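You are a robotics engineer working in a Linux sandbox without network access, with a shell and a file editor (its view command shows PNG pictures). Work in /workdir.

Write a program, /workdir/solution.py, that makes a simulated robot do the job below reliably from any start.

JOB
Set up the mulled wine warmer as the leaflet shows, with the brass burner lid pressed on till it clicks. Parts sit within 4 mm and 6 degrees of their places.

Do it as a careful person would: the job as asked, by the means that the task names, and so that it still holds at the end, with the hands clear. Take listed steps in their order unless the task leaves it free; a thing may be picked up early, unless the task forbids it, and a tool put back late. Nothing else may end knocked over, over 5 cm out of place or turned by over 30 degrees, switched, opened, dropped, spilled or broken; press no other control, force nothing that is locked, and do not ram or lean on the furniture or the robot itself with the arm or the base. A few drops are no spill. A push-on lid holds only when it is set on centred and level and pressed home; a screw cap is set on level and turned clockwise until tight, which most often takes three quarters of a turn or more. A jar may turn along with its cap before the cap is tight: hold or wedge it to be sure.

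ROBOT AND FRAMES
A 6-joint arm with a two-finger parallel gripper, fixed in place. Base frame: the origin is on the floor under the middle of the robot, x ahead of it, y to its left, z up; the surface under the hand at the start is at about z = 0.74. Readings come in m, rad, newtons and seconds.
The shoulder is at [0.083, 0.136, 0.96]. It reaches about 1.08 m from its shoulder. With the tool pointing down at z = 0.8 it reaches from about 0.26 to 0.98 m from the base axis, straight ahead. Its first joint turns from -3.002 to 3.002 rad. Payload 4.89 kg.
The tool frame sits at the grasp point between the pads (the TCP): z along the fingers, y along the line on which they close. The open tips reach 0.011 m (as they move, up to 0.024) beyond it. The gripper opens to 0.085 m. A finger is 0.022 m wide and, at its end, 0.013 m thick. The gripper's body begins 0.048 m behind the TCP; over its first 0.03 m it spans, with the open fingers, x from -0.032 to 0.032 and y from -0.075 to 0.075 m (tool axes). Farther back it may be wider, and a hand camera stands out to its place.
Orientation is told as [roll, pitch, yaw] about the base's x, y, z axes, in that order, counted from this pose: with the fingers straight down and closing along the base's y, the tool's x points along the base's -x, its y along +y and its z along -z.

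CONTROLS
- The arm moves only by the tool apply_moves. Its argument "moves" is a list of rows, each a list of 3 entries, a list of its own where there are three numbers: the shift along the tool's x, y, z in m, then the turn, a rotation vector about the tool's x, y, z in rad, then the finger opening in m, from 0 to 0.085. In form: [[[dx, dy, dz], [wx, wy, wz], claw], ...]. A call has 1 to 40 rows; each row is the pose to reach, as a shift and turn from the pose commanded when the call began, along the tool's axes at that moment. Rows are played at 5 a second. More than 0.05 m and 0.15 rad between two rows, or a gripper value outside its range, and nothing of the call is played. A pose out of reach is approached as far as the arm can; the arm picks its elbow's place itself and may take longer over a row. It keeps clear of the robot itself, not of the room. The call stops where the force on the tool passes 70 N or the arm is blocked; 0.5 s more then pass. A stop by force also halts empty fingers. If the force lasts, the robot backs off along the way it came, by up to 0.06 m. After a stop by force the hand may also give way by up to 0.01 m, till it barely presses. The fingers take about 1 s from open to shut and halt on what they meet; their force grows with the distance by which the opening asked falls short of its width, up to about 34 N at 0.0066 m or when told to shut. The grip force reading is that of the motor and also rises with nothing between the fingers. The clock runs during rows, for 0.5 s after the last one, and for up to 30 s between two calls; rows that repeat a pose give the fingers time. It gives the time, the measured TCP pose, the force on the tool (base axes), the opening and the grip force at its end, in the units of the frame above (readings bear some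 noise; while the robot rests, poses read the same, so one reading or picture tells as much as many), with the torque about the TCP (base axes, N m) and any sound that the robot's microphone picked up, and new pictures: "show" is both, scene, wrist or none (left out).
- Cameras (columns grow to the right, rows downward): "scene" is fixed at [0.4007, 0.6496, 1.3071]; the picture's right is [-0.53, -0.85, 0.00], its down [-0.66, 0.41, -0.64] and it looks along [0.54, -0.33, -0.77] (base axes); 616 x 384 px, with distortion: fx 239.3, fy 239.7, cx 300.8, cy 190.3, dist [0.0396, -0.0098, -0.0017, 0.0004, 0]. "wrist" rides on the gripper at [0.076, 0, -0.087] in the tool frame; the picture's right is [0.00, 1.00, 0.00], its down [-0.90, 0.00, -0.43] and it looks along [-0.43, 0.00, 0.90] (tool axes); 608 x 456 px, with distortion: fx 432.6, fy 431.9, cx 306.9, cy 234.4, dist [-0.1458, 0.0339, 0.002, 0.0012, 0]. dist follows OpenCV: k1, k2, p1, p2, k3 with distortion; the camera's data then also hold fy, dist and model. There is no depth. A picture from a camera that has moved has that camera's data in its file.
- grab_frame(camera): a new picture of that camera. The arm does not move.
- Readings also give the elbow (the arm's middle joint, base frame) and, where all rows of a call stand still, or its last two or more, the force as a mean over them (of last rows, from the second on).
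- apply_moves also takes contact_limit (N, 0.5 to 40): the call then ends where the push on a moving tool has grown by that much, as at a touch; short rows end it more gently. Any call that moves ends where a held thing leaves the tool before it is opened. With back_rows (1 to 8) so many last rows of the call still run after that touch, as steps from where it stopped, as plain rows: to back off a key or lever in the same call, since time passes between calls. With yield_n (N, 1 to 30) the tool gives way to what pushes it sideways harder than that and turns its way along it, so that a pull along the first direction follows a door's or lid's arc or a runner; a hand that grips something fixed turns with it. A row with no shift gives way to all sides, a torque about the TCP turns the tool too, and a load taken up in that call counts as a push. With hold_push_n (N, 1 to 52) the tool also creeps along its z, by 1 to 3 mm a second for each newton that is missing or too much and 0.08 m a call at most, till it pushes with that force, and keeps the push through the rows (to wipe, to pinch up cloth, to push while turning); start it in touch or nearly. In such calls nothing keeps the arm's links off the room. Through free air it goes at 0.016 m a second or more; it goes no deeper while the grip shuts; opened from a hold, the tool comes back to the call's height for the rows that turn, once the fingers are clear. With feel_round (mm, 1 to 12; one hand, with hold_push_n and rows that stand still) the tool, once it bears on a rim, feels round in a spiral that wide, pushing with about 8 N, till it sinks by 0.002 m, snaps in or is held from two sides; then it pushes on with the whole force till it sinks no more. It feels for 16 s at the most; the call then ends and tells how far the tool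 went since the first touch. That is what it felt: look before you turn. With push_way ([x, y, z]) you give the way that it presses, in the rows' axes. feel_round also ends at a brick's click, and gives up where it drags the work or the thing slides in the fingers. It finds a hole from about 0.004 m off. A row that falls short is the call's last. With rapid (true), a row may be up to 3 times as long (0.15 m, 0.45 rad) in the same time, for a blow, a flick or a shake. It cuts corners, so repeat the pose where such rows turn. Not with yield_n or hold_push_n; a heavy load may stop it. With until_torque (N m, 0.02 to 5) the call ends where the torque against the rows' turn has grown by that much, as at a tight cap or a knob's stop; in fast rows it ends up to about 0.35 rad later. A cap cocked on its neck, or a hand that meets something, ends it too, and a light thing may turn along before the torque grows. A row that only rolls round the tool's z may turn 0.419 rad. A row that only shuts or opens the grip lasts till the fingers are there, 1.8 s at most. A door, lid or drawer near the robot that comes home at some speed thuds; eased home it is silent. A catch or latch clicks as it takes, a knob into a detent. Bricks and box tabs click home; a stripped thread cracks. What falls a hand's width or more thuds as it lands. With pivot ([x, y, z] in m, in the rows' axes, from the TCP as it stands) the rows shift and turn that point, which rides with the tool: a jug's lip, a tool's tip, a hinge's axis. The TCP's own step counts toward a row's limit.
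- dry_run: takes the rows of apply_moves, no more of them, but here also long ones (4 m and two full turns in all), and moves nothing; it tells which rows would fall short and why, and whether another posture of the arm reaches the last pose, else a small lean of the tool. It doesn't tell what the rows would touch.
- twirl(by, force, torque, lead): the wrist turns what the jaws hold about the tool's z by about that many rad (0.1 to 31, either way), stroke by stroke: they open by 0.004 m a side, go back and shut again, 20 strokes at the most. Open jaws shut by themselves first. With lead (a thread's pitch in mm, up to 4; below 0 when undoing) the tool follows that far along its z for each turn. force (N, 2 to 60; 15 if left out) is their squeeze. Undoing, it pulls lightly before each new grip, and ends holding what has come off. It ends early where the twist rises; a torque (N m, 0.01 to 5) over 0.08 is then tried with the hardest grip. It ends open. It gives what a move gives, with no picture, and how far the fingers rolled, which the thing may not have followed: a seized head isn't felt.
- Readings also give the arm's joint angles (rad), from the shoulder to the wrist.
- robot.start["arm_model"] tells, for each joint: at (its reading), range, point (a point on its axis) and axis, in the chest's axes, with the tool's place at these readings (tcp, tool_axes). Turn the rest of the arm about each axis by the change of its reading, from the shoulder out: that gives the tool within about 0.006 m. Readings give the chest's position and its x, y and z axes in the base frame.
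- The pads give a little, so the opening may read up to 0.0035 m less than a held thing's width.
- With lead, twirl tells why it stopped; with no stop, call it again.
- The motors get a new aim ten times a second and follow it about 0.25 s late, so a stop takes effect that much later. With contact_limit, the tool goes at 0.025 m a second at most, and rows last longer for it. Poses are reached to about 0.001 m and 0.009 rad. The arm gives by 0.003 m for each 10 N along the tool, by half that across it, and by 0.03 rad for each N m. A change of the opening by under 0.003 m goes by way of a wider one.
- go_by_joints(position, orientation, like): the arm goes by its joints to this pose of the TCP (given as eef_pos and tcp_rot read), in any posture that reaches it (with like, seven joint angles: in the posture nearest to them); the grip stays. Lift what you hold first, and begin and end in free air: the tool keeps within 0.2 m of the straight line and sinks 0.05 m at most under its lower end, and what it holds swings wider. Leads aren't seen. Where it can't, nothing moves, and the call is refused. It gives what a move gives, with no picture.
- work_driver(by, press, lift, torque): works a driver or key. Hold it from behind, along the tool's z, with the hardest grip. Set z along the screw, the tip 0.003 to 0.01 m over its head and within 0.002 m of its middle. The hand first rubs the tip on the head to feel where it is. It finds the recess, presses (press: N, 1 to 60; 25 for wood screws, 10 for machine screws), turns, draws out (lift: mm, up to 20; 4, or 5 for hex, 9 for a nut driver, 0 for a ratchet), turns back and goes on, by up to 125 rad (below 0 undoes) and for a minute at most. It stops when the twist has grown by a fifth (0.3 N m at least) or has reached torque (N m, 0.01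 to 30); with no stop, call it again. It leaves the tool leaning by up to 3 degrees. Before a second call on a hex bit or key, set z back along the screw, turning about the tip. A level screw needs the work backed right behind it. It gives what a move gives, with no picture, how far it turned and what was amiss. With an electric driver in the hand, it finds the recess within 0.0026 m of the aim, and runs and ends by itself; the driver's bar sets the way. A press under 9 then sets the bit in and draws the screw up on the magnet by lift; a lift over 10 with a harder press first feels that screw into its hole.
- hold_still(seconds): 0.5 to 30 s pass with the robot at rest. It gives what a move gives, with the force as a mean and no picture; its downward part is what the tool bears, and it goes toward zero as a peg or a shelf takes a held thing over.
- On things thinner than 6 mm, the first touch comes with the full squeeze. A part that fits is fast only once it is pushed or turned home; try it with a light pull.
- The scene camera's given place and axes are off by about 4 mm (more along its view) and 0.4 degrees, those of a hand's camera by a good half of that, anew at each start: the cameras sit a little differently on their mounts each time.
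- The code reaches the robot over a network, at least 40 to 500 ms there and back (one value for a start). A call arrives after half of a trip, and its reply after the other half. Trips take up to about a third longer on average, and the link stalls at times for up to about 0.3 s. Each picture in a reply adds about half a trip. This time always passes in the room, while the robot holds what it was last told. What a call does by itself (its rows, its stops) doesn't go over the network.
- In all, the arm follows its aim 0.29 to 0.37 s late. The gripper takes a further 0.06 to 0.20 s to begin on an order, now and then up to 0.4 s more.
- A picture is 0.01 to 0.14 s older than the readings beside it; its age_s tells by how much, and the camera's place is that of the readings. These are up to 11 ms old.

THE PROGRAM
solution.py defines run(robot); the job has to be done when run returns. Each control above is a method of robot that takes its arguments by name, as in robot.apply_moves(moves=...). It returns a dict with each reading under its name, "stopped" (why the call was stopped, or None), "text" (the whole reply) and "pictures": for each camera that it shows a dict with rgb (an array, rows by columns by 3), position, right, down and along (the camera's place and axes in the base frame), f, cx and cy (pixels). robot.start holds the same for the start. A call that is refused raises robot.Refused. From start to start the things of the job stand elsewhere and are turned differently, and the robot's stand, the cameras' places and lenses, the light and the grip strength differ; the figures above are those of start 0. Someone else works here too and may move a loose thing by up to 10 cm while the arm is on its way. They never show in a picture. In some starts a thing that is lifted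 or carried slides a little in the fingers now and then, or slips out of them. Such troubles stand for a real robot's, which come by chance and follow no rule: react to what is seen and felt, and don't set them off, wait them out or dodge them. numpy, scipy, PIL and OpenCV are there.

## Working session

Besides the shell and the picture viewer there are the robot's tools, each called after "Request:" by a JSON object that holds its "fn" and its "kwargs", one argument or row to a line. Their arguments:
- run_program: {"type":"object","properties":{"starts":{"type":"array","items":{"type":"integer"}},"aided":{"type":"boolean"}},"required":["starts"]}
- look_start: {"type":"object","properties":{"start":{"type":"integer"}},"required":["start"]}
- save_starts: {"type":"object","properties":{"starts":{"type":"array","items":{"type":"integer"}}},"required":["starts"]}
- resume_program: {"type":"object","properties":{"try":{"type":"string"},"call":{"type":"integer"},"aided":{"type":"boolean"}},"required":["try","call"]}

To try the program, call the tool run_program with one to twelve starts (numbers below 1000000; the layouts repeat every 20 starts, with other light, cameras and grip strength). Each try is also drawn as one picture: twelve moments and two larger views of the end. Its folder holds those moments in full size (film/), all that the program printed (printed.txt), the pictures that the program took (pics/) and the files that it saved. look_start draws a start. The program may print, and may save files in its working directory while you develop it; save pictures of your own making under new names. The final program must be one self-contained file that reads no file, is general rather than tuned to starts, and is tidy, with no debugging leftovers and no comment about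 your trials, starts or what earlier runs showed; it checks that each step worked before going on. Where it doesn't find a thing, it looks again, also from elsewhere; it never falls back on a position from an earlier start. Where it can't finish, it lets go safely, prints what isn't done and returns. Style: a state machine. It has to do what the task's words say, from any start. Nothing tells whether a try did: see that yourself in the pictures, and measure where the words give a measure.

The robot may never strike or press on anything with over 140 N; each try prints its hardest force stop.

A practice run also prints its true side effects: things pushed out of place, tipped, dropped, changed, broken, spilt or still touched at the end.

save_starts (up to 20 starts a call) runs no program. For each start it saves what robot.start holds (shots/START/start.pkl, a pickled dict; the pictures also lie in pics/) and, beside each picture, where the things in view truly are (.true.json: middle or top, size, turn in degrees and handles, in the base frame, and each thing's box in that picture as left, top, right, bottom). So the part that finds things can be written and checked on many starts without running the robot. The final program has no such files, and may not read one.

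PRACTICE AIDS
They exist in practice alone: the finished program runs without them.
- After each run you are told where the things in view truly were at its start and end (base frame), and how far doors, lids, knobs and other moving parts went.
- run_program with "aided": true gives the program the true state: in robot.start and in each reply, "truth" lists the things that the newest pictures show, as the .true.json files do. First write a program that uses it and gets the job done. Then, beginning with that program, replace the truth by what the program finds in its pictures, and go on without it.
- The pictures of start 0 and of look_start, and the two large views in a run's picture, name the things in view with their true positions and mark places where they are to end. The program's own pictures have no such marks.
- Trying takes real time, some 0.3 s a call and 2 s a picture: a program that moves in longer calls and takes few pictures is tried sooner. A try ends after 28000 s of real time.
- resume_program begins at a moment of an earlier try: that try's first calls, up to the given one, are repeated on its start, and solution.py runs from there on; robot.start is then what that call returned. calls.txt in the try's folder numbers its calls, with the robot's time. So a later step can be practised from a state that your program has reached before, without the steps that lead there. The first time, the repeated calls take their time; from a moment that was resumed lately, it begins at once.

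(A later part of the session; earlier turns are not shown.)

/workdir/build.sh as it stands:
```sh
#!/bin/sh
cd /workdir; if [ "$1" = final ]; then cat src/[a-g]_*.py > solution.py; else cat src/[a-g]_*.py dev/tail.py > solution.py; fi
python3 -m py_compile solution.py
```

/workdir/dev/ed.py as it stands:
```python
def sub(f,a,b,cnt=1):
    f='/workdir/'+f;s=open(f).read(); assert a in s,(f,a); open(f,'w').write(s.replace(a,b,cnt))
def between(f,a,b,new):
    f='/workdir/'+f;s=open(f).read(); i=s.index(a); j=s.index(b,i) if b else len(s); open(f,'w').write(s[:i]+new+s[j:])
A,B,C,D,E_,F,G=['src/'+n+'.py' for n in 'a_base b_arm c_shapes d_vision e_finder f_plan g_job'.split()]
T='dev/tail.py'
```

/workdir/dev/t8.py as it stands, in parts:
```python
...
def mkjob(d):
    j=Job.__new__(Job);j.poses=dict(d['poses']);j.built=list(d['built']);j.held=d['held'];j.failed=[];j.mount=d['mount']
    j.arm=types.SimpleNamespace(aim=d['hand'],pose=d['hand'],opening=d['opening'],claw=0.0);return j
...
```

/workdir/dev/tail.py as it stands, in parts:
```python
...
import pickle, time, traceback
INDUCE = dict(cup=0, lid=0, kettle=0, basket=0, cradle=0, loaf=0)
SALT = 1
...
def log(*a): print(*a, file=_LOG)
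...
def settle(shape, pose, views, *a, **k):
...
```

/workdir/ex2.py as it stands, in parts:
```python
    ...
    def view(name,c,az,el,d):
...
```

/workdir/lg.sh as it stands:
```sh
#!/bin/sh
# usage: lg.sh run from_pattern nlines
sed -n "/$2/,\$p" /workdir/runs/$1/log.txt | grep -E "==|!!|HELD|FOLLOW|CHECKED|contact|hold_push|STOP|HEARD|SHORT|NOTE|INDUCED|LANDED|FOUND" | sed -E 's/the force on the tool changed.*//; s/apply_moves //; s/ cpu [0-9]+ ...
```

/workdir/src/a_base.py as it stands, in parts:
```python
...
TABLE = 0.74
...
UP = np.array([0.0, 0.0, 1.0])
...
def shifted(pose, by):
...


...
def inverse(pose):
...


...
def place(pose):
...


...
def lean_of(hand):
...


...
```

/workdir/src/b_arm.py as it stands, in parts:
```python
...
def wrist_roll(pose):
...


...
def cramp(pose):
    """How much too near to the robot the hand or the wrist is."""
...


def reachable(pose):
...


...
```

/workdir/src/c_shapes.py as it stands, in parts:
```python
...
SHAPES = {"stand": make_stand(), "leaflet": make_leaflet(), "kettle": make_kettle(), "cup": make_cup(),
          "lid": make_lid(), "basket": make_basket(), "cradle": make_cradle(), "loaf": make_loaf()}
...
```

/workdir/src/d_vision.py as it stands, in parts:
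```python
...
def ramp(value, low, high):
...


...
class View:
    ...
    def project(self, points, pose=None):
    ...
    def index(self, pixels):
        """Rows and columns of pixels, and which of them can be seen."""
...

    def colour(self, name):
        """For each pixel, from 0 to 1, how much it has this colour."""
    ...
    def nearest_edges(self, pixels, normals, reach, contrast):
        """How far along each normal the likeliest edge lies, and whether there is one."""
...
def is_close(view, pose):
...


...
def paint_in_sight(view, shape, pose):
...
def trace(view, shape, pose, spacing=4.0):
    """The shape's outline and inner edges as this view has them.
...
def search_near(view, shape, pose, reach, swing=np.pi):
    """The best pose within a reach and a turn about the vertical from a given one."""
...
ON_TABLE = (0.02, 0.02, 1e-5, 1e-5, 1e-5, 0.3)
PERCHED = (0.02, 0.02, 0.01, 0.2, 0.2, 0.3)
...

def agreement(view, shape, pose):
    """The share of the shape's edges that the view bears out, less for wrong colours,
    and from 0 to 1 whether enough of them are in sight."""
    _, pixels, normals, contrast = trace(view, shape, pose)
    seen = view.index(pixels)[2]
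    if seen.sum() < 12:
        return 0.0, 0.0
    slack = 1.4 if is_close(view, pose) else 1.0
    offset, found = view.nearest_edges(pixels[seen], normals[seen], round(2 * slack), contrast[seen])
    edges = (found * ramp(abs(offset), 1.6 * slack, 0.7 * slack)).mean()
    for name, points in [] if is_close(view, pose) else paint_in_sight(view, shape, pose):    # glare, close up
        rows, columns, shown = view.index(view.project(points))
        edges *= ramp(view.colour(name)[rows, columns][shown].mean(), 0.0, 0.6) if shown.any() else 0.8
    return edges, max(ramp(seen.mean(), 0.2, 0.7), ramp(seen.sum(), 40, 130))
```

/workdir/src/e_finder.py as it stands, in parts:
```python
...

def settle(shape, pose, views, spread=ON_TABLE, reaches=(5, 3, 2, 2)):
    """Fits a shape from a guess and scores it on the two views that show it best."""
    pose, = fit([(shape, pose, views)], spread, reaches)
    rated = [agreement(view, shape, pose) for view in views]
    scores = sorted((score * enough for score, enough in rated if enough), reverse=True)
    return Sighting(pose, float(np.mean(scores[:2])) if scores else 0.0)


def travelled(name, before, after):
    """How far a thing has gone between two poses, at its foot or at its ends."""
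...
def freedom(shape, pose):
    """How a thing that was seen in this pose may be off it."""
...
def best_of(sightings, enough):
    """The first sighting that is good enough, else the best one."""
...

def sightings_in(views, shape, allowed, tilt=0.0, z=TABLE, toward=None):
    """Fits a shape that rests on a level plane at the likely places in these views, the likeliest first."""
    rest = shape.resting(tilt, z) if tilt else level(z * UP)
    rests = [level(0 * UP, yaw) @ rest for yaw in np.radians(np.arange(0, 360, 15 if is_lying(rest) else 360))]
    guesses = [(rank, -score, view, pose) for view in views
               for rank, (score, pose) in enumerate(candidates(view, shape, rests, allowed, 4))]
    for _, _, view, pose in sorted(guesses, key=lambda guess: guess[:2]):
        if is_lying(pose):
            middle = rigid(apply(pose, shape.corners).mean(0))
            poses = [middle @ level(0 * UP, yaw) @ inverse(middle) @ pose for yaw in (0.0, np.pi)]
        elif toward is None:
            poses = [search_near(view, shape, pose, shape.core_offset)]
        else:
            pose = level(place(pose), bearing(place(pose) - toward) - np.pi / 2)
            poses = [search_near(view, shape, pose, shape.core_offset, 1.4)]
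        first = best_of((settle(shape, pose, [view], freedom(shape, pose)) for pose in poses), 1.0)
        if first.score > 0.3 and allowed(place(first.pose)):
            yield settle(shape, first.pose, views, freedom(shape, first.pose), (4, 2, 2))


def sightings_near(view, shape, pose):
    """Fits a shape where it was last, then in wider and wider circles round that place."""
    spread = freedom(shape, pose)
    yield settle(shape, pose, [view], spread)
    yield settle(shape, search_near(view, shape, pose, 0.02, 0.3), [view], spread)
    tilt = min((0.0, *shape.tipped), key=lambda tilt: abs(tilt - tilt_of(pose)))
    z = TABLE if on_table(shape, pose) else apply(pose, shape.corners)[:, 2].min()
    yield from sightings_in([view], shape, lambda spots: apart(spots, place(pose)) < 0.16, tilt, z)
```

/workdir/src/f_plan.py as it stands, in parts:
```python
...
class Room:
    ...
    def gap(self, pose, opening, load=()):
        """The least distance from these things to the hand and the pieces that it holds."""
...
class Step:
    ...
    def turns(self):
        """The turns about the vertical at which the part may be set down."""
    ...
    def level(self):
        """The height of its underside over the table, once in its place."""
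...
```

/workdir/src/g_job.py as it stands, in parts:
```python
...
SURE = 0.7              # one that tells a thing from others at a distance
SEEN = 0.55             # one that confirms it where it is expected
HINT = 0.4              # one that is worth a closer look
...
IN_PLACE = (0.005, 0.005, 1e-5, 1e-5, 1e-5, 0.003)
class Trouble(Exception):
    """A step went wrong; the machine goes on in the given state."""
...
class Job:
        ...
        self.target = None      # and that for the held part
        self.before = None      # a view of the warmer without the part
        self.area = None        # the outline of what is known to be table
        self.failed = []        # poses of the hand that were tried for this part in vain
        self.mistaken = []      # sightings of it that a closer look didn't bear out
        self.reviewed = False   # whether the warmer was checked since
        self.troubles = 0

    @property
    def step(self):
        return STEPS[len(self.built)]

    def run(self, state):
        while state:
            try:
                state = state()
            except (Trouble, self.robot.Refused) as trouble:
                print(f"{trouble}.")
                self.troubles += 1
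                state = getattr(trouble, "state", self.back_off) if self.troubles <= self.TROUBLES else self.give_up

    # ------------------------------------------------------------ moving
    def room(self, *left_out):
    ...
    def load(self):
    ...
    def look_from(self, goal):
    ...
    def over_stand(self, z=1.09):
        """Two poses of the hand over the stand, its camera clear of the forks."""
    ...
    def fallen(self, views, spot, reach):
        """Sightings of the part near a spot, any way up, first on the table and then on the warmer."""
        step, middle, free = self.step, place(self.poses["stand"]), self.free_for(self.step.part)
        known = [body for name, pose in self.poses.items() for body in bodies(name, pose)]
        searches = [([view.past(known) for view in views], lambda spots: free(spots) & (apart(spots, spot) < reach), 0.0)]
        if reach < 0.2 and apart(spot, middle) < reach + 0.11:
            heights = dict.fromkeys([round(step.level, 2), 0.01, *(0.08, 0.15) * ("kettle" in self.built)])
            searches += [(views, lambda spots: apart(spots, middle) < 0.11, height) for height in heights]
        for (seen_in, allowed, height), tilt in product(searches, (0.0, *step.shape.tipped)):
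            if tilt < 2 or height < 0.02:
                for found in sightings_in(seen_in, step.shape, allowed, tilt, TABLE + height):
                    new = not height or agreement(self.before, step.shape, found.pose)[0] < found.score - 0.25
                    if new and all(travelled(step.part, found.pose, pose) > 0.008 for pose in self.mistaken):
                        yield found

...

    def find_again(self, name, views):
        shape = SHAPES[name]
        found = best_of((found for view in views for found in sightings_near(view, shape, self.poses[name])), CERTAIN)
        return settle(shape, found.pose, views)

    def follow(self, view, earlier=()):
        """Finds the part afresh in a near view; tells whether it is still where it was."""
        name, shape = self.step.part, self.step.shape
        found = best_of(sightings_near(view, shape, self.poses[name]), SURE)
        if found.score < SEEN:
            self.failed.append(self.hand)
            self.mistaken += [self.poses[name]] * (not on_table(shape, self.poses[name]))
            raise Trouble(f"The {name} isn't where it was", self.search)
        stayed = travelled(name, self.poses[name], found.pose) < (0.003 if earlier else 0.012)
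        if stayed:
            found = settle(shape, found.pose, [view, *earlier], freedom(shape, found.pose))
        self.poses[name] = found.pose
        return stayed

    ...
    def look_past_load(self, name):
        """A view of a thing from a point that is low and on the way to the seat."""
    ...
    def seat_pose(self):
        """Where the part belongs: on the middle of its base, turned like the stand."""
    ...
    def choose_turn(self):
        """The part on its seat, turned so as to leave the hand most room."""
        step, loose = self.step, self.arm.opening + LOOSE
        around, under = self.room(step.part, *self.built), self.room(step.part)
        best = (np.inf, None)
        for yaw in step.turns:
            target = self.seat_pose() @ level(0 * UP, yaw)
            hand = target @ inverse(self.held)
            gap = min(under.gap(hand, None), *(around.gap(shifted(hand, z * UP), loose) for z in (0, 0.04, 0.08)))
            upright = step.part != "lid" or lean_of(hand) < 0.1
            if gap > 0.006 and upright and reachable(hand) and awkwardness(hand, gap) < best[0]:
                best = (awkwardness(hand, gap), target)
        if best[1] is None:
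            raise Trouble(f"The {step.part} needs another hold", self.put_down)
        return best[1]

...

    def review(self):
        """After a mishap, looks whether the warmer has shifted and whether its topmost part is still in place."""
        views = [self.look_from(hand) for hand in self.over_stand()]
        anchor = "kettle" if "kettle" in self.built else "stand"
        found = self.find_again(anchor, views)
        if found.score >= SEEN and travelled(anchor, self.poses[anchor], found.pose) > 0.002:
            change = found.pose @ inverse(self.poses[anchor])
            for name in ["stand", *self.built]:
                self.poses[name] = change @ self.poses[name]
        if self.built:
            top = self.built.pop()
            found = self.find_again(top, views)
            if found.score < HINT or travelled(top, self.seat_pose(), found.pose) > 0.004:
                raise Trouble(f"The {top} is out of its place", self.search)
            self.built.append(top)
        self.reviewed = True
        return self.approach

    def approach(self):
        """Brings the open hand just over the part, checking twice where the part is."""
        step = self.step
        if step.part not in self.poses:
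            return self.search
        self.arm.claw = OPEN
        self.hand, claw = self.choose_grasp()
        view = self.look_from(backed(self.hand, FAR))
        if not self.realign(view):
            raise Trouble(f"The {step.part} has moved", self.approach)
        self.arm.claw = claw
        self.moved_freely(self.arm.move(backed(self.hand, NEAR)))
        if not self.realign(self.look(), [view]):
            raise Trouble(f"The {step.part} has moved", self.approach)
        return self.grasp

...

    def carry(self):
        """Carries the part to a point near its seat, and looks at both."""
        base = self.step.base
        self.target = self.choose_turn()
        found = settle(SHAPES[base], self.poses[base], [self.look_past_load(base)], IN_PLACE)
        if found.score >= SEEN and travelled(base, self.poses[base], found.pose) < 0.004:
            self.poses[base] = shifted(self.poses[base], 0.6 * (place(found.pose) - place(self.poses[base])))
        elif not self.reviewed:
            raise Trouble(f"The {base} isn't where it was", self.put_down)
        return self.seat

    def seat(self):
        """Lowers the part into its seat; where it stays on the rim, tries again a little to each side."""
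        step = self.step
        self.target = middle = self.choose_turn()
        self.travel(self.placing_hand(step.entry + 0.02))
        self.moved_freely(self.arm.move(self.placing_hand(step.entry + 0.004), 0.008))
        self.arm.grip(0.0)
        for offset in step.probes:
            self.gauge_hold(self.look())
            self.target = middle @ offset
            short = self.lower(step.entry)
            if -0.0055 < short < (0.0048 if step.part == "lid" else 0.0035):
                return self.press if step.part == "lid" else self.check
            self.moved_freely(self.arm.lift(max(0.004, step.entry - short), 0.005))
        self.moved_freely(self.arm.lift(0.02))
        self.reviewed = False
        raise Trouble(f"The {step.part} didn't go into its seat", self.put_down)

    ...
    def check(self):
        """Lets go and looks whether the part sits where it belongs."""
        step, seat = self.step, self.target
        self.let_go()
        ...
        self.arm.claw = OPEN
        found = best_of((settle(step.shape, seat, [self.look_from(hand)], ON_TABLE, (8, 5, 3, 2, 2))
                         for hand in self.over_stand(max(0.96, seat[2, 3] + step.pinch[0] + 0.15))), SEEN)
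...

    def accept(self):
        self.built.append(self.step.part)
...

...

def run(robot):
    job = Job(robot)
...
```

View /workdir/pics/a.png

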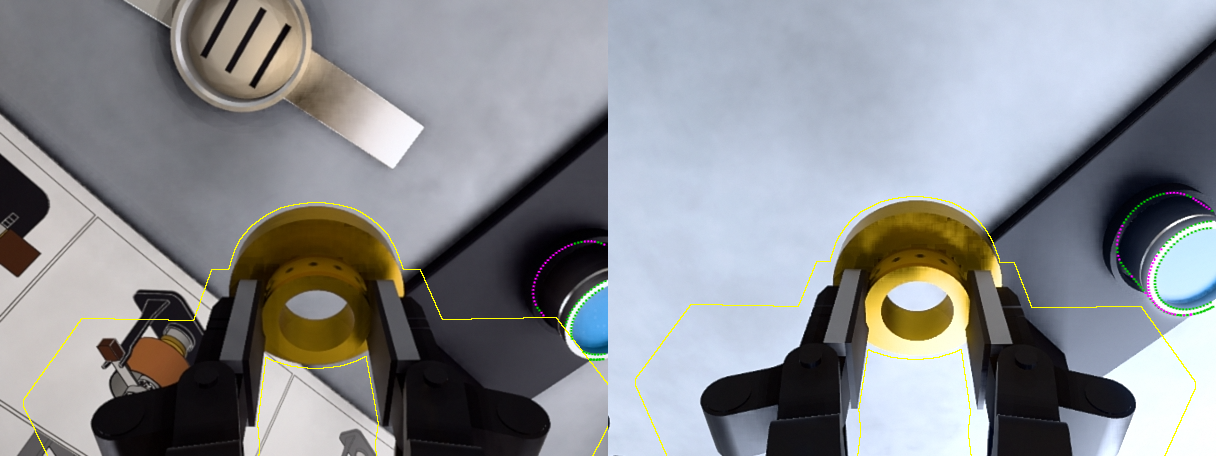

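```bash
cd /workdir && python3 - <<'E'
exec(open('/workdir/dev/ed.py').read())
between(D,"def agreement(view, shape, pose):",None,'''def agreement(view, shape, pose, colours=False):
    """The share of the shape's edges that the view bears out, and from 0 to 1 whether enough of them are in sight.

    With colours, the share is less for wrong ones; close up, glare makes them useless.
    """
    _, pixels, normals, contrast = trace(view, shape, pose)
    seen = view.index(pixels)[2]
    if seen.sum() < 12:
        return 0.0, 0.0
    slack = 1.4 if is_close(view, pose) else 1.0
    offset, found = view.nearest_edges(pixels[seen], normals[seen], round(2 * slack), contrast[seen])
    edges = (found * ramp(abs(offset), 1.6 * slack, 0.7 * slack)).mean()
    for name, points in paint_in_sight(view, shape, pose) if colours and not is_close(view, pose) else []:
        rows, columns, shown = view.index(view.project(points))
        edges *= ramp(view.colour(name)[rows, columns][shown].mean(), 0.0, 0.6) if shown.any() else 0.8
    return edges, max(ramp(seen.mean(), 0.2, 0.7), ramp(seen.sum(), 40, 130))

''')
sub(E_,"reaches=(5, 3, 2, 2)):","reaches=(5, 3, 2, 2), colours=False):")
sub(E_,"agreement(view, shape, pose) for view in views","agreement(view, shape, pose, colours) for view in views")
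sub(E_,"settle(shape, pose, [view], freedom(shape, pose)) for pose in poses), 1.0)","settle(shape, pose, [view], freedom(shape, pose), colours=True) for pose in poses), 1.0)")
sub(E_,"freedom(shape, first.pose), (4, 2, 2))","freedom(shape, first.pose), (4, 2, 2), colours=True)")
sub(E_,'''def sightings_near(view, shape, pose):
    """Fits a shape where it was last, then in wider and wider circles round that place."""
    spread = freedom(shape, pose)
''','''def sightings_near(view, shape, pose, spread):
    """Fits a shape where it was last, then in wider and wider circles round that place."""
''')
sub(E_,"search_near(view, shape, pose, 0.02, 0.3), [view], spread)","search_near(view, shape, pose, 0.02, 0.3), [view], spread, colours=True)")
sub(E_,"< 0.16, tilt, z)","< 0.16, tilt, z, spread)")
sub(E_,"def sightings_in(views, shape, allowed, tilt=0.0, z=TABLE, toward=None):","def sightings_in(views, shape, allowed, tilt=0.0, z=TABLE, spread=ON_TABLE, toward=None):")
sub(E_,"[view], freedom(shape, pose), colours","[view], spread, colours")
sub(E_,"freedom(shape, first.pose), (4, 2, 2)","spread, (4, 2, 2)")
sub(G,"tilt, TABLE + height):","tilt, TABLE + height,\n                                          PERCHED if height else ON_TABLE):")
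sub(G,"new = not height or agreement(self.before, step.shape, found.pose)[0] < found.score - 0.25","new = not (height and self.before) \\\n                        or agreement(self.before, step.shape, found.pose, True)[0] < found.score - 0.25")
between(G,"    def find_again","    def follow","")
sub(G,"best_of(sightings_near(view, shape, self.poses[name]), SURE)","best_of(sightings_near(view, shape, self.poses[name], freedom(shape, self.poses[name])), SURE)")
between(G,"    def review(self):","    def approach(",'''    def review(self):
        """After a mishap, looks whether the warmer has shifted and whether its topmost part is still in place."""
        views = [self.look_from(hand) for hand in self.over_stand()]
        shape, pose = SHAPES[self.anchor], self.poses[self.anchor]
        found = best_of((found for view in views for found in sightings_near(view, shape, pose, ON_TABLE)), SURE)
        found = settle(shape, found.pose, views)
        if found.score >= SEEN and travelled(self.anchor, pose, found.pose) > 0.0015:
            for name in ["stand", *self.built]:
                self.poses[name] = found.pose @ inverse(pose) @ self.poses[name]
        if self.built:
            top = self.built.pop()
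            if not self.in_place(self.poses[top], views):
                self.before = None
                raise Trouble(f"The {top} is out of its place", self.search)
            self.built.append(top)
        self.reviewed = True
        return self.approach

''')
sub(G,"    def run(self, state):",'''    @property
    def anchor(self):
        """The largest thing in sight that tells where the warmer is."""
        return "kettle" if "kettle" in self.built else "stand"

    def run(self, state):''')
sub(G,"    def follow(self",'''    def in_place(self, pose, views):
        """Whether one of the views shows the part level in its seat, near this pose."""
        found = best_of((settle(self.step.shape, pose, [view], ON_TABLE, (8, 5, 3, 2, 2)) for view in views), SURE)
        if found.score < SEEN or travelled(self.step.part, self.seat_pose(), found.pose) > 0.004:
            return False
        self.poses[self.step.part] = found.pose
        return True

    def follow(self''')
between(G,"    def carry(self):","    def seat(self):",'''    def carry(self):
        """Carries the part to a point near its seat, and looks whether the warmer is still where it was."""
        self.target = self.choose_turn()
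        name, pose = self.anchor, self.poses[self.anchor]
        found = settle(SHAPES[name], pose, [self.look_past_load(name)], IN_PLACE)
        if (found.score < HINT or travelled(name, pose, found.pose) > 0.003) and not self.reviewed:
            raise Trouble(f"The {name} isn't where it was", self.put_down)
        return self.seat

''')
between(G,"        found = best_of((settle(step.shape, seat,","    def accept",'''        hands = self.over_stand(max(0.96, seat[2, 3] + step.pinch[0] + 0.15))
        if not self.in_place(seat, map(self.look_from, hands)) and step.part != "lid":
            self.reviewed = False
            raise Trouble(f"The {step.part} isn't seen in its place", self.search)
        return self.accept

''')
E
./build.sh; cd dev; sed -i 's/j.failed=\[\];/j.failed=[];j.mistaken=[];j.before=None;/' t8.py; ../lg.sh 022_start0 "== grasp basket" 5; cat > ct.py <<'E'
exec(open('/workdir/dev/t8.py').read().split("if __name__")[0])
run='/workdir/runs/022_start0'
for f in sorted(glob.glob(run+'/snap_*.pkl')):
    d=pickle.load(open(f,'rb'))
    if d['held'] is not None and len(d['built'])==3: break
j=mkjob(d);step=j.step;print(f,lean_of(d['hand']));around, under = j.room(step.part, *j.built), j.room(step.part)
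for yaw in step.turns[::3]:
    hand=j.seat_pose()@level(0*UP,yaw)@inverse(j.held)
    print(round(yaw,2),round(under.gap(hand,None),4),round(min(around.gap(shifted(hand,z*UP),.054) for z in (0,.04,.08)),3),reachable(hand),round(wrist_roll(hand),2),cramp(hand))
E
python3 ct.py
```

```text
== grasp basket call 158
 #159 n=15 {'contact_limit': 5} t=372.2 p=[0.5473, -0.0021, 0.8069] F=[-0.3, 0.1, -0.3] op=0.0639 g=0 
 HELD basket same [-24.4 0.3 61.6] world [561.2 -6.2 780. ] yaw -16.9 tilt 0 TRUE [0.562, -0.006] foot 0.78 yaw 68 tilt 0
== carry basket call 167
!! TROUBLE The basket needs another hold
/workdir/runs/022_start0/snap_167.pkl 0.4520257446367135
0.0 0.0057 0.013 True -1.32 0.0
0.39 0.0057 0.013 True -0.94 0.0
0.79 0.0057 0.005 True -0.6 0.0
1.18 0.0016 0.002 True -0.3 0.0
1.57 0.0023 0.002 True -0.01 0.0
1.96 0.0029 0.003 True 0.28 0.0
2.36 0.0057 0.007 True 0.58 0.0
2.75 0.0057 0.013 True 0.92 0.0
3.14 0.0057 0.013 True 1.31 0.0
3.53 0.0057 0.013 True 1.74 0.0
3.93 0.0057 0.007 True 2.2 0.0
4.32 0.0031 0.003 True 2.67 0.0
4.71 0.0017 0.002 False 3.13 0.0
5.11 0.0012 0.001 True -2.69 0.0
5.5 0.0057 0.005 True -2.21 0.0
5.89 0.0057 0.013 True -1.75 0.0
```

```bash
cd /workdir && python3 - <<'E'
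exec(open('/workdir/dev/ed.py').read())
sub(G,"if gap > 0.006 and upright","if gap > 0.004 and upright")
sub(T,"INDUCE = dict(cup=0, lid=0, kettle=0, basket=0, cradle=0, loaf=0)","INDUCE = dict(cup=1, lid=1, kettle=1, basket=1, cradle=1, loaf=1)")
sub(T,"def run(robot):","DevJob.TROUBLES = 7\ndef run(robot):")
E
./build.sh; cat > dev/dr.py <<'E'
import sys,re,glob
for run in sorted(glob.glob('/workdir/runs/'+sys.argv[1]+'_*')):
    L=open(run+'/log.txt').read().split('\n');print('#',run.split('_')[-1]);line=None
    for l in L:
        m=re.match(r' +INDUCED (\w+) \[(.*?)\].*from stand (\d+)',l)
        if m or ('slipped out' in l):
            if line: print(line)
            line=f"  {m[1]} z{float(m[2].split()[2])-740:.0f} d{m[3]}" if m else '  REAL '+l.split()[3]
        elif line:
            if 'LANDED' in l: line+=' ->'+re.sub(r'.*foot',' foot',l)
            elif l.startswith('!!') and 'induced' not in l: line+=' ['+re.sub(r'^(The \w+|There is) ','',l[11:])[:22]+']'
            elif 'NOTE' in l: line+=' {'+l.split('[')[0].split()[-1]+' moved}'
            elif l.startswith('== accept'): print(line,'OK');line=None
            elif l.startswith('== give_up'): print(line,'FAILED');line=None
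        elif l.startswith('!!'): print('  ',l)
        elif 'Traceback' in l or 'Error' in l: print(l)
    if line: print(line,'...')
E
```

```text
(no output)
```

Request:
{"fn": "run_program", "kwargs": {
  "starts": [1,7,8,9,10,11],
  "aided": true
}}

```text
start 1: the program ran to its end; ended at 1088 s after 380 calls; force stops 0; side effects: none; picture: runs/023_start1/film.png
truly, at the start (base frame, m): iron warmer stand middle [0.675, 0.204, 0.825], turned 5.0 degrees; fuel cup middle [0.5, -0.049, 0.757], turned -176.0 degrees; copper kettle middle [0.632, 0.425, 0.784], turned -146.0 degrees; spice basket middle [0.694, -0.223, 0.769], turned 88.0 degrees; sugar cradle middle [0.73, 0.01, 0.748], turned -73.0 degrees; sugar loaf middle [0.78, -0.228, 0.791], turned 175.0 degrees; brass burner lid middle [0.615, -0.189, 0.751], turned -120.0 degrees
truly, at the end (base frame, m): iron warmer stand middle [0.675, 0.204, 0.825], turned 5.0 degrees; fuel cup middle [0.675, 0.205, 0.767], turned -105.0 degrees; copper kettle middle [0.674, 0.204, 0.857], turned -176.0 degrees; spice basket middle [0.674, 0.206, 0.846], turned 128.0 degrees; sugar cradle middle [0.677, 0.167, 0.895], turned 4.0 degrees; sugar loaf middle [0.78, -0.228, 0.791], turned 175.0 degrees; leaflet middle [0.925, 0.092, 0.873], turned -87.0 degrees
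The cup has moved.
The cup has moved.
The cup slipped (induced).
The lid slipped (induced).
The lid was set down for a new hold.
The kettle slipped (induced).
The basket slipped (induced).
The basket has moved.
The basket was set down for a new hold.
The cradle slipped (induced).
The cradle wasn't found.
The cradle wasn't found.
Not done: the sugar cradle across the kettle; the sugar loaf in the cradle.

start 7: the program ran to its end; ended at 1200 s after 522 calls; force stops 0; side effects: ww kettle was dropped, not set down; ww sugar was dropped, not set down; picture: runs/023_start7/film.png
truly, at the start (base frame, m): iron warmer stand middle [0.599, -0.244, 0.825], turned 70.0 degrees; fuel cup middle [0.405, -0.305, 0.757], turned -54.0 degrees; copper kettle middle [0.845, -0.135, 0.784], turned 112.0 degrees; spice basket middle [0.504, -0.611, 0.769], turned -162.0 degrees; sugar cradle middle [0.603, -0.509, 0.748], turned -168.0 degrees; sugar loaf middle [0.483, -0.709, 0.791], turned 50.0 degrees; brass burner lid middle [0.263, -0.465, 0.751], turned 55.0 degrees
truly, at the end (base frame, m): iron warmer stand middle [0.6, -0.244, 0.825], turned 70.0 degrees; fuel cup middle [0.6, -0.245, 0.767], turned -57.0 degrees; copper kettle middle [0.601, -0.243, 0.857], turned 70.0 degrees; sugar cradle middle [0.601, -0.243, 0.902], turned 70.0 degrees; sugar loaf middle [0.348, -0.391, 0.76], turned 32.0 degrees
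The cup slipped (induced).
The lid slipped (induced).
The kettle slipped (induced).
The basket slipped (induced).
The basket was set down for a new hold.
The cradle slipped (induced).
The cradle was set down for a new hold.
The loaf slipped (induced).
The loaf was set down for a new hold.
The loaf was set down for a new hold.
The loaf was set down for a new hold.
The loaf was set down for a new hold.
The loaf was set down for a new hold.
The loaf was set down for a new hold.
The loaf was set down for a new hold.
Not done: the sugar loaf in the cradle.

start 8: the program ran to its end; ended at 1309 s after 612 calls; force stops 0; side effects: ww kettle was dropped, not set down; ww sugar was dropped, not set down; picture: runs/023_start8/film.png
truly, at the start (base frame, m): iron warmer stand middle [0.51, -0.363, 0.825], turned 142.0 degrees; fuel cup middle [0.463, -0.659, 0.757], turned 148.0 degrees; copper kettle middle [0.807, -0.331, 0.784], turned 34.0 degrees; spice basket middle [0.523, -0.727, 0.769], turned 101.0 degrees; sugar cradle middle [0.6, -0.545, 0.748], turned -105.0 degrees; sugar loaf middle [0.588, -0.775, 0.791], turned -93.0 degrees; brass burner lid middle [0.347, -0.563, 0.751], turned -138.0 degrees; palm knob middle [0.951, 0.11, 0.757], turned -45.0 degrees; brass stop sleeve middle [0.905, 0.177, 0.751], turned -135.0 degrees
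truly, at the end (base frame, m): iron warmer stand middle [0.51, -0.363, 0.825], turned 142.0 degrees; copper kettle middle [0.511, -0.363, 0.857], turned -38.0 degrees; spice basket middle [0.512, -0.363, 0.846], turned -36.0 degrees; sugar cradle middle [0.511, -0.362, 0.902], turned -38.0 degrees; sugar loaf middle [0.461, -0.664, 0.76], turned -30.0 degrees
The cup slipped (induced).
The cup was set down for a new hold.
The lid slipped (induced).
The lid was set down for a new hold.
The lid isn't between the fingers.
The lid has moved.
The kettle slipped (induced).
The basket slipped (induced).
The basket was set down for a new hold.
The basket has moved.
The basket was set down for a new hold.
The cradle slipped (induced).
The loaf slipped (induced).
The loaf was set down for a new hold.
The loaf was set down for a new hold.
The loaf was set down for a new hold.
The loaf was set down for a new hold.
The loaf was set down for a new hold.
The loaf was set down for a new hold.
The loaf was set down for a new hold.
Not done: the sugar loaf in the cradle.

start 9: the program ran to its end; ended at 760 s after 363 calls; force stops 0; side effects: none; picture: runs/023_start9/film.png
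truly, at the start (base frame, m): iron warmer stand middle [0.552, -0.411, 0.825], turned 126.0 degrees; fuel cup middle [0.382, -0.425, 0.757], turned -40.0 degrees; copper kettle middle [0.774, -0.317, 0.784], turned -141.0 degrees; spice basket middle [0.37, -0.85, 0.769], turned -162.0 degrees; sugar cradle middle [0.424, -0.649, 0.748], turned -118.0 degrees; sugar loaf middle [0.354, -0.572, 0.791], turned -12.0 degrees; brass burner lid middle [0.472, -0.766, 0.751], turned -36.0 degrees
truly, at the end (base frame, m): iron warmer stand middle [0.552, -0.411, 0.825], turned 126.0 degrees; fuel cup middle [0.553, -0.412, 0.767], turned 15.0 degrees; copper kettle middle [0.551, -0.411, 0.857], turned 126.0 degrees; spice basket middle [0.551, -0.411, 0.846], turned 128.0 degrees; sugar cradle middle [0.551, -0.412, 0.902], turned -54.0 degrees; sugar loaf middle [0.551, -0.411, 0.947], turned 4.0 degrees; brass burner lid middle [0.553, -0.412, 0.789], turned -77.0 degrees; leaflet middle [0.796, -0.623, 0.873], turned -131.0 degrees
The cup has moved.
The cup slipped (induced).
The lid slipped (induced).
The kettle slipped (induced).
The basket slipped (induced).
The basket was set down for a new hold.
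The cradle slipped (induced).
The loaf slipped (induced).
The mulled wine warmer is set up.

start 10: the program ran to its end; ended at 1078 s after 359 calls; force stops 0; side effects: none; picture: runs/023_start10/film.png
truly, at the start (base frame, m): iron warmer stand middle [0.481, -0.387, 0.825], turned 129.0 degrees; fuel cup middle [0.349, -0.563, 0.757], turned 142.0 degrees; copper kettle middle [0.739, -0.286, 0.784], turned -142.0 degrees; spice basket middle [0.489, -0.581, 0.769], turned 64.0 degrees; sugar cradle middle [0.253, -0.521, 0.748], turned 46.0 degrees; sugar loaf middle [0.619, -0.522, 0.791], turned -16.0 degrees; brass burner lid middle [0.286, -0.688, 0.751], turned 9.0 degrees
truly, at the end (base frame, m): iron warmer stand middle [0.481, -0.387, 0.825], turned 129.0 degrees; copper kettle middle [0.48, -0.387, 0.857], turned 129.0 degrees; spice basket middle [0.476, -0.373, 0.843], turned -153.0 degrees; sugar cradle middle [0.253, -0.521, 0.748], turned 46.0 degrees; sugar loaf middle [0.619, -0.522, 0.791], turned -16.0 degrees
The cup has moved.
The cup slipped (induced).
The lid slipped (induced).
The lid was set down for a new hold.
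The kettle slipped (induced).
The kettle slipped out of the fingers.
The basket slipped out of the fingers.
The basket was set down for a new hold.
The basket slipped (induced).
There is no room to grasp the basket.
The basket wasn't found.
Not done: the spice basket in the kettle's ring; the sugar cradle across the kettle; the sugar loaf in the cradle.

start 11: the program ran to its end; ended at 765 s after 297 calls; force stops 0; side effects: ww cup was dropped, not set down; ww kettle was dropped, not set down; picture: runs/023_start11/film.png
truly, at the start (base frame, m): iron warmer stand middle [0.5, -0.247, 0.825], turned 154.0 degrees; fuel cup middle [0.709, -0.248, 0.757], turned 58.0 degrees; copper kettle middle [0.778, -0.076, 0.784], turned -2.0 degrees; spice basket middle [0.405, -0.375, 0.769], turned 105.0 degrees; sugar cradle middle [0.439, -0.617, 0.748], turned -106.0 degrees; sugar loaf middle [0.542, -0.48, 0.791], turned -33.0 degrees; brass burner lid middle [0.672, -0.343, 0.751], turned -91.0 degrees
truly, at the end (base frame, m): iron warmer stand middle [0.5, -0.247, 0.825], turned 154.0 degrees; fuel cup middle [0.5, -0.247, 0.767], turned 28.0 degrees; copper kettle middle [0.647, -0.198, 0.789], turned -48.0 degrees; spice basket middle [0.405, -0.375, 0.769], turned 105.0 degrees; sugar cradle middle [0.439, -0.617, 0.748], turned -106.0 degrees; sugar loaf middle [0.542, -0.48, 0.791], turned -33.0 degrees; brass burner lid middle [0.5, -0.247, 0.789], turned -113.0 degrees
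The cup slipped (induced).
The cup slipped out of the fingers.
The lid slipped (induced).
The lid was set down for a new hold.
The kettle slipped (induced).
The kettle isn't where it was.
The kettle isn't where it was.
The kettle isn't where it was.
The kettle isn't where it was.
The kettle isn't where it was.
The kettle isn't where it was.
The kettle has moved.
Not done: the kettle in the forks; the spice basket in the kettle's ring; the sugar cradle across the kettle; the sugar loaf in the cradle.
```

```bash
cd /workdir && python3 dev/dr.py 023 | cut -c1-260; ./lg.sh 023_start7 "INDUCED loaf" 45
```

```text
# start1
   !! TROUBLE The cup has moved
   !! TROUBLE The cup has moved
  cup z125 d291 -> foot 0.74 tilt 0 OK
  lid z69 d1 -> foot 0.779 tilt 0 [was set down for a new] OK
  kettle z120 d208 -> foot 0.74 tilt 0 OK
  basket z188 d66 -> foot 0.736 tilt 90 [has moved] [was set down for a new] OK
  cradle z195 d1 -> foot 0.873 tilt 147 [wasn't found] [wasn't found] FAILED
# start10
   !! TROUBLE The cup has moved
  cup z141 d68 -> foot 0.74 tilt 0 OK
  lid z69 d1 -> foot 0.779 tilt 0 [was set down for a new] OK
  kettle z121 d160 -> foot 0.74 tilt 0
  REAL kettle -> foot 0.74 tilt 0 OK
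  REAL basket -> foot 0.732 tilt 90 [was set down for a new]
  basket z188 d1 -> foot 0.809 tilt 75 [no room to grasp the b] [wasn't found] FAILED
# start11
  cup z165 d209 -> foot 0.74 tilt 0
  REAL cup -> foot 0.74 tilt 0 OK
  lid z104 d1 -> foot 0.779 tilt 0 [was set down for a new] OK
  kettle z162 d178 -> foot 0.738 tilt 6 [isn't where it was] [isn't where it was] [isn't where it was] [isn't where it was] [isn't where it was] [isn't where it was] [has moved] FAILED
# start7
  cup z73 d0 -> foot 0.75 tilt 0 OK
  lid z109 d382 -> foot 0.74 tilt 0 OK
  kettle z201 d165 -> foot 0.74 tilt 0 OK
  basket z108 d2 -> foot 0.817 tilt 0 [was set down for a new] OK
  cradle z195 d21 -> foot 0.893 tilt 0 [was set down for a new] OK
  loaf z195 d34 -> foot 0.725 tilt 94 [was set down for a new] [was set down for a new] [was set down for a new] [was set down for a new] [was set down for a new] [was set down for a new] [was set down for a new] FAILED
# start8
  cup z41 d0 -> foot 0.75 tilt 0 [was set down for a new] OK
  lid z89 d1 -> foot 0.772 tilt 14 [was set down for a new] [isn't between the fing] [has moved] OK
  kettle z161 d165 -> foot 0.74 tilt 0 OK
  basket z188 d366 -> foot 0.734 tilt 90 [was set down for a new] [has moved] [was set down for a new] OK
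  cradle z120 d204 -> foot 0.74 tilt 0 OK
  loaf z195 d276 -> foot 0.731 tilt 94 [was set down for a new] [was set down for a new] [was set down for a new] [was set down for a new] [was set down for a new] [was set down for a new] [was set down for a new] FAILED
# start9
   !! TROUBLE The cup has moved
  cup z81 d0 -> foot 0.75 tilt 0 OK
  lid z78 d364 -> foot 0.74 tilt 0 OK
  kettle z121 d241 -> foot 0.74 tilt 0 OK
  basket z152 d470 -> foot 0.739 tilt 90 [was set down for a new] OK
  cradle z195 d222 -> foot 0.74 tilt 0 OK
  loaf z83 d255 -> foot 0.74 tilt 0 OK
 INDUCED loaf [ 592.2 -276.7 935. ] yaw -37.8 tilt 0 from stand 34
!! TROUBLE The loaf slipped (induced)
== recover loaf call 331
== search loaf call 333
 LANDED loaf [0.246, -0.33, 0.76] foot 0.725 tilt 94
 FOUND loaf [ 258.7 -379.3 763.1] yaw 104 tilt 93.4 TRUE [0.246, -0.33] foot 0.725 yaw 16 tilt 94
== review loaf call 345
== approach loaf call 349
 FOLLOW loaf True [ 258.7 -380.1 763.1] yaw 104.1 tilt 93.4 TRUE [0.246, -0.33] foot 0.725 yaw 16 tilt 94
 FOLLOW loaf True [ 258.7 -380.2 763.1] yaw 104.1 tilt 93.4 TRUE [0.246, -0.33] foot 0.725 yaw 16 tilt 94
== grasp loaf call 353
 #354 n=14 {'contact_limit': 5} t=847.5 p=[0.2503, -0.3415, 0.771] F=[0.0, 0.3, 0.0] op=0.0663 g=0 
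 HELD loaf same [-40. 0.2 9.5] world [ 257.9 -379.7 807.2] yaw -75.9 tilt 93.4 TRUE [0.245, -0.33] foot 0.77 yaw 16 tilt 94
== put_down loaf call 362
 HELD loaf same [-40. 0.2 9.5] world [ 376.5 -436.7 802.9] yaw -59.7 tilt 93.7 TRUE [0.35, -0.392] foot 0.765 yaw 33 tilt 94
 #370 n=15 {'contact_limit': 3.5} t=870.4 p=[0.3547, -0.4022, 0.7725] F=[-0.7, -0.5, 0.6] op=0.0422 g=11.5 STOP stopped in row 11: 
!! TROUBLE The loaf was set down for a new hold
== search loaf call 372
 FOUND loaf [ 374.7 -436.1 763.1] yaw 119.7 tilt 93.4 TRUE [0.349, -0.392] foot 0.726 yaw 32 tilt 94
== approach loaf call 376
 FOLLOW loaf True [ 375.4 -436.2 763.1] yaw 119.9 tilt 93.4 TRUE [0.349, -0.392] foot 0.726 yaw 32 tilt 94
 FOLLOW loaf True [ 375.1 -436.5 763.1] yaw 119.9 tilt 93.4 TRUE [0.349, -0.392] foot 0.726 yaw 32 tilt 94
== grasp loaf call 380
 #381 n=15 {'contact_limit': 5} t=903 p=[0.3552, -0.4023, 0.773] F=[0.5, -0.5, 1.1] op=0.0666 g=0 
 HELD loaf same [-39.9 -0. 8.8] world [ 374.9 -436.3 807.6] yaw -60.1 tilt 93.3 TRUE [0.349, -0.391] foot 0.77 yaw 32 tilt 94
== put_down loaf call 388
 HELD loaf same [-39.9 -0. 8.8] world [ 373.4 -435. 803.4] yaw -59.6 tilt 93.4 TRUE [0.347, -0.39] foot 0.766 yaw 32 tilt 94
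 #394 n=15 {'contact_limit': 3.5} t=921.5 p=[0.3548, -0.4012, 0.7718] F=[-1.0, 0.2, -0.5] op=0.042 g=11.3 STOP stopped in row 12: 
!! TROUBLE The loaf was set down for a new hold
== search loaf call 396
 FOUND loaf [ 375.7 -434.8 763.1] yaw 120 tilt 93.4 TRUE [0.349, -0.391] foot 0.726 yaw 32 tilt 93
== approach loaf call 400
 FOLLOW loaf True [ 375.8 -434.9 763.1] yaw 120.1 tilt 93.4 TRUE [0.349, -0.391] foot 0.726 yaw 32 tilt 93
 FOLLOW loaf True [ 375.8 -435. 763.1] yaw 120.1 tilt 93.4 TRUE [0.349, -0.391] foot 0.726 yaw 32 tilt 93
== grasp loaf call 404
 #405 n=15 {'contact_limit': 5} t=955.3 p=[0.3556, -0.4016, 0.7723] F=[0.2, -0.4, 0.3] op=0.0662 g=0.1 
 HELD loaf same [-40.7 -0. 8.7] world [ 376.1 -434.3 807.7] yaw -59.9 tilt 93.4 TRUE [0.35, -0.389] foot 0.77 yaw 32 tilt 94
== put_down loaf call 413
 HELD loaf same [-40.7 -0. 8.7] world [ 374.9 -435.2 802.9] yaw -59.9 tilt 93.3 TRUE [0.349, -0.39] foot 0.766 yaw 32 tilt 94
 #422 n=15 {'contact_limit': 3.5} t=978.6 p=[0.3548, -0.4004, 0.7716] F=[0.4, 0.6, -0.4] op=0.0419 g=10.3 STOP stopped in row 13: 
!! TROUBLE The loaf was set down for a new hold
== search loaf call 424
 FOUND loaf [ 375.4 -435.2 763.1] yaw 119.5 tilt 93.4 TRUE [0.349, -0.391] foot 0.726 yaw 31 tilt 93
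== approach loaf call 428
 FOLLOW loaf True [ 375.4 -435.4 763.1] yaw 119.7 tilt 93.4 TRUE [0.349, -0.391] foot 0.726 yaw 31 tilt 93
```

```bash
cd /workdir && grep -h "FOUND" runs/023_*/log.txt | grep -v "loaf" | cut -c1-150 | awk '{$1=$1};1' | grep -v " 740. \]"; ./lg.sh 023_start8 "INDUCED basket" 30;  ./lg.sh 023_start8 "INDUCED lid" 24
```

```text
FOUND lid [675.2 206. 781.5] yaw -12.5 tilt 0.9 TRUE [0.675, 0.206] foot 0.779 yaw -46.0 tilt 0
FOUND basket [573.8 -19.6 760. ] yaw 116.8 tilt 90.0 TRUE [0.56, 0.006] foot 0.736 yaw -153.0 tilt 90
FOUND lid [ 481.6 -386.3 781.5] yaw -1.9 tilt 1.2 TRUE [0.482, -0.386] foot 0.779 yaw -16.0 tilt 0
FOUND basket [ 477.1 -587.7 760. ] yaw -147.2 tilt 90.0 TRUE [0.453, -0.603] foot 0.732 yaw 122.0 tilt 90
FOUND basket [ 474.4 -344. 842.6] yaw -86.4 tilt 99.7 TRUE [0.476, -0.373] foot 0.809 yaw -153.0 tilt 75
FOUND lid [ 500. -248.3 780.5] yaw -0.1 tilt 1.0 TRUE [0.5, -0.248] foot 0.779 yaw -97.0 tilt 0
FOUND cup [ 598.3 -245.5 750. ] yaw -2.0 tilt 5.5 TRUE [0.599, -0.243] foot 0.75 yaw -56.0 tilt 0
FOUND basket [ 598.8 -242.9 817.4] yaw -0.4 tilt 3.5 TRUE [0.602, -0.243] foot 0.817 yaw -156.0 tilt 0
FOUND cradle [ 639.4 -242.8 893.7] yaw 70.3 tilt 0.2 TRUE [0.639, -0.243] foot 0.893 yaw 70.0 tilt 0
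FOUND cup [ 514.6 -364.8 751.1] yaw 0.4 tilt 6.4 TRUE [0.511, -0.363] foot 0.75 yaw 136.0 tilt 0
FOUND lid [ 502.2 -359.3 782.7] yaw 1.1 tilt 13.5 TRUE [0.499, -0.359] foot 0.772 yaw -143.0 tilt 14
FOUND lid [ 411. -511. 740.] yaw 1.7 tilt 0.0 TRUE [0.411, -0.511] foot 0.74 yaw -131.0 tilt 0
FOUND basket [ 464.5 -654.5 760. ] yaw -52.7 tilt 90.0 TRUE [0.482, -0.678] foot 0.734 yaw 37.0 tilt 90
FOUND basket [ 446.9 -633.8 760. ] yaw -60.6 tilt 90.0 TRUE [0.458, -0.661] foot 0.733 yaw 30.0 tilt 90
FOUND cup [ 553.6 -411.5 751.1] yaw 2.2 tilt 2.7 TRUE [0.552, -0.411] foot 0.75 yaw 14.0 tilt 0
FOUND basket [ 352.4 -794. 760. ] yaw 109.4 tilt 90.0 TRUE [0.343, -0.767] foot 0.739 yaw -162.0 tilt 90
 INDUCED basket [ 521.4 -727.9 928. ] yaw -59.7 tilt 0.4 from stand 366
!! TROUBLE The basket slipped (induced)
== recover basket call 262
== search basket call 264
 LANDED basket [0.482, -0.678, 0.76] foot 0.734 tilt 90
 FOUND basket [ 464.5 -654.5 760. ] yaw -52.7 tilt 90 TRUE [0.482, -0.678] foot 0.734 yaw 37 tilt 90
== review basket call 268
== approach basket call 272
 FOLLOW basket True [ 464.4 -655. 760. ] yaw -52.3 tilt 90 TRUE [0.482, -0.678] foot 0.734 yaw 37 tilt 90
 FOLLOW basket True [ 464.1 -653.6 760. ] yaw -53.2 tilt 90 TRUE [0.482, -0.678] foot 0.734 yaw 37 tilt 90
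== grasp basket call 276
 #277 n=15 {'contact_limit': 5} t=597.9 p=[0.4825, -0.677, 0.774] F=[-0.2, 0.8, -0.5] op=0.0633 g=0.1 
 HELD basket NEW [29.4 -0. 6.9] world [ 465.6 -653.8 809.9] yaw -53.4 tilt 90 TRUE [0.484, -0.678] foot 0.779 yaw 37 tilt 90
== put_down basket call 282
 HELD basket same [29.4 -0. 6.9] world [ 444.7 -635. 803. ] yaw -60.2 tilt 90.4 TRUE [0.46, -0.661] foot 0.772 yaw 31 tilt 90
 #291 n=15 {'contact_limit': 3.5} t=617.1 p=[0.4591, -0.66, 0.7707] F=[0.3, 0.4, 0.1] op=0.0401 g=8.3 STOP stopped in row 9: 
!! TROUBLE The basket was set down for a new hold
== search basket call 293
 FOUND basket [ 446.9 -633.8 760. ] yaw -60.6 tilt 90 TRUE [0.458, -0.661] foot 0.733 yaw 30 tilt 90
== approach basket call 297
 FOLLOW basket True [ 443.7 -636.7 760. ] yaw -59.4 tilt 90 TRUE [0.458, -0.661] foot 0.733 yaw 30 tilt 90
 FOLLOW basket False [ 472.8 -686.4 760. ] yaw 119.8 tilt 90 TRUE [0.458, -0.661] foot 0.733 yaw 30 tilt 90
!! TROUBLE The basket has moved
== approach basket call 301
 FOLLOW basket True [ 473.7 -686.9 760. ] yaw 120.2 tilt 90 TRUE [0.458, -0.661] foot 0.733 yaw 30 tilt 90
 FOLLOW basket True [ 473.8 -686.8 760. ] yaw 120.6 tilt 90 TRUE [0.458, -0.661] foot 0.733 yaw 30 tilt 90
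== grasp basket call 305
 #306 n=15 {'contact_limit': 5} t=671 p=[0.4554, -0.6558, 0.7696] F=[0.6, -0.8, -0.2] op=0.063 g=0 
 HELD basket same [-24.4 0. 28.3] world [ 460.4 -664.8 797.9] yaw -59.4 tilt 90 TRUE [0.445, -0.639] foot 0.771 yaw 31 tilt 90
== put_down basket call 313
 INDUCED lid [ 510.8 -363.3 829. ] yaw -82.7 tilt 0 from stand 1
!! TROUBLE The lid slipped (induced)
== recover lid call 115
== search lid call 117
 LANDED lid [0.499, -0.359, 0.792] foot 0.772 tilt 14
 FOUND lid [ 502.2 -359.3 782.7] yaw 1.1 tilt 13.5 TRUE [0.499, -0.359] foot 0.772 yaw -143 tilt 14
== approach lid call 121
 FOLLOW lid True [ 501.8 -359.4 782.5] yaw 4.1 tilt 13.7 TRUE [0.499, -0.359] foot 0.772 yaw -143 tilt 14
 FOLLOW lid True [ 501.8 -359.4 782.7] yaw 3.2 tilt 13.6 TRUE [0.499, -0.359] foot 0.772 yaw -143 tilt 14
== grasp lid call 125
 #126 n=14 {'contact_limit': 5} t=282.2 p=[0.4956, -0.3608, 0.8202] F=[0.1, 0.1, -0.4] op=0.0553 g=0.1 
 HELD lid same [-12.6 0. 35.9] world [ 487.5 -374.2 822. ] yaw -103 tilt 13.4 TRUE [0.485, -0.374] foot 0.811 yaw -143 tilt 14
== put_down lid call 134
 HELD lid same [-12.6 0. 35.9] world [ 416. -513. 778.5] yaw -89.8 tilt 0.2 TRUE [0.416, -0.513] foot 0.777 yaw -130 tilt 0
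 #141 n=15 {'contact_limit': 3.5} t=305.2 p=[0.4108, -0.5162, 0.7791] F=[0.3, -0.5, -0.1] op=0.0317 g=5.9 STOP stopped in row 12: 
!! TROUBLE The lid was set down for a new hold
== search lid call 143
 FOUND lid [ 411. -511. 740.] yaw 1.7 tilt 0 TRUE [0.411, -0.511] foot 0.74 yaw -131 tilt 0
== review lid call 147
== approach lid call 151
 FOLLOW lid True [ 411. -511.4 740. ] yaw 0.7 tilt 0 TRUE [0.411, -0.511] foot 0.74 yaw -131 tilt 0
 FOLLOW lid True [ 410.9 -511.2 740. ] yaw 0.4 tilt 0 TRUE [0.411, -0.511] foot 0.74 yaw -131 tilt 0
== grasp lid call 155
 #156 n=15 {'contact_limit': 5} t=340.8 p=[0.4113, -0.5118, 0.776] F=[-0.3, 0.4, 0.9] op=0.056 g=0.1 
```

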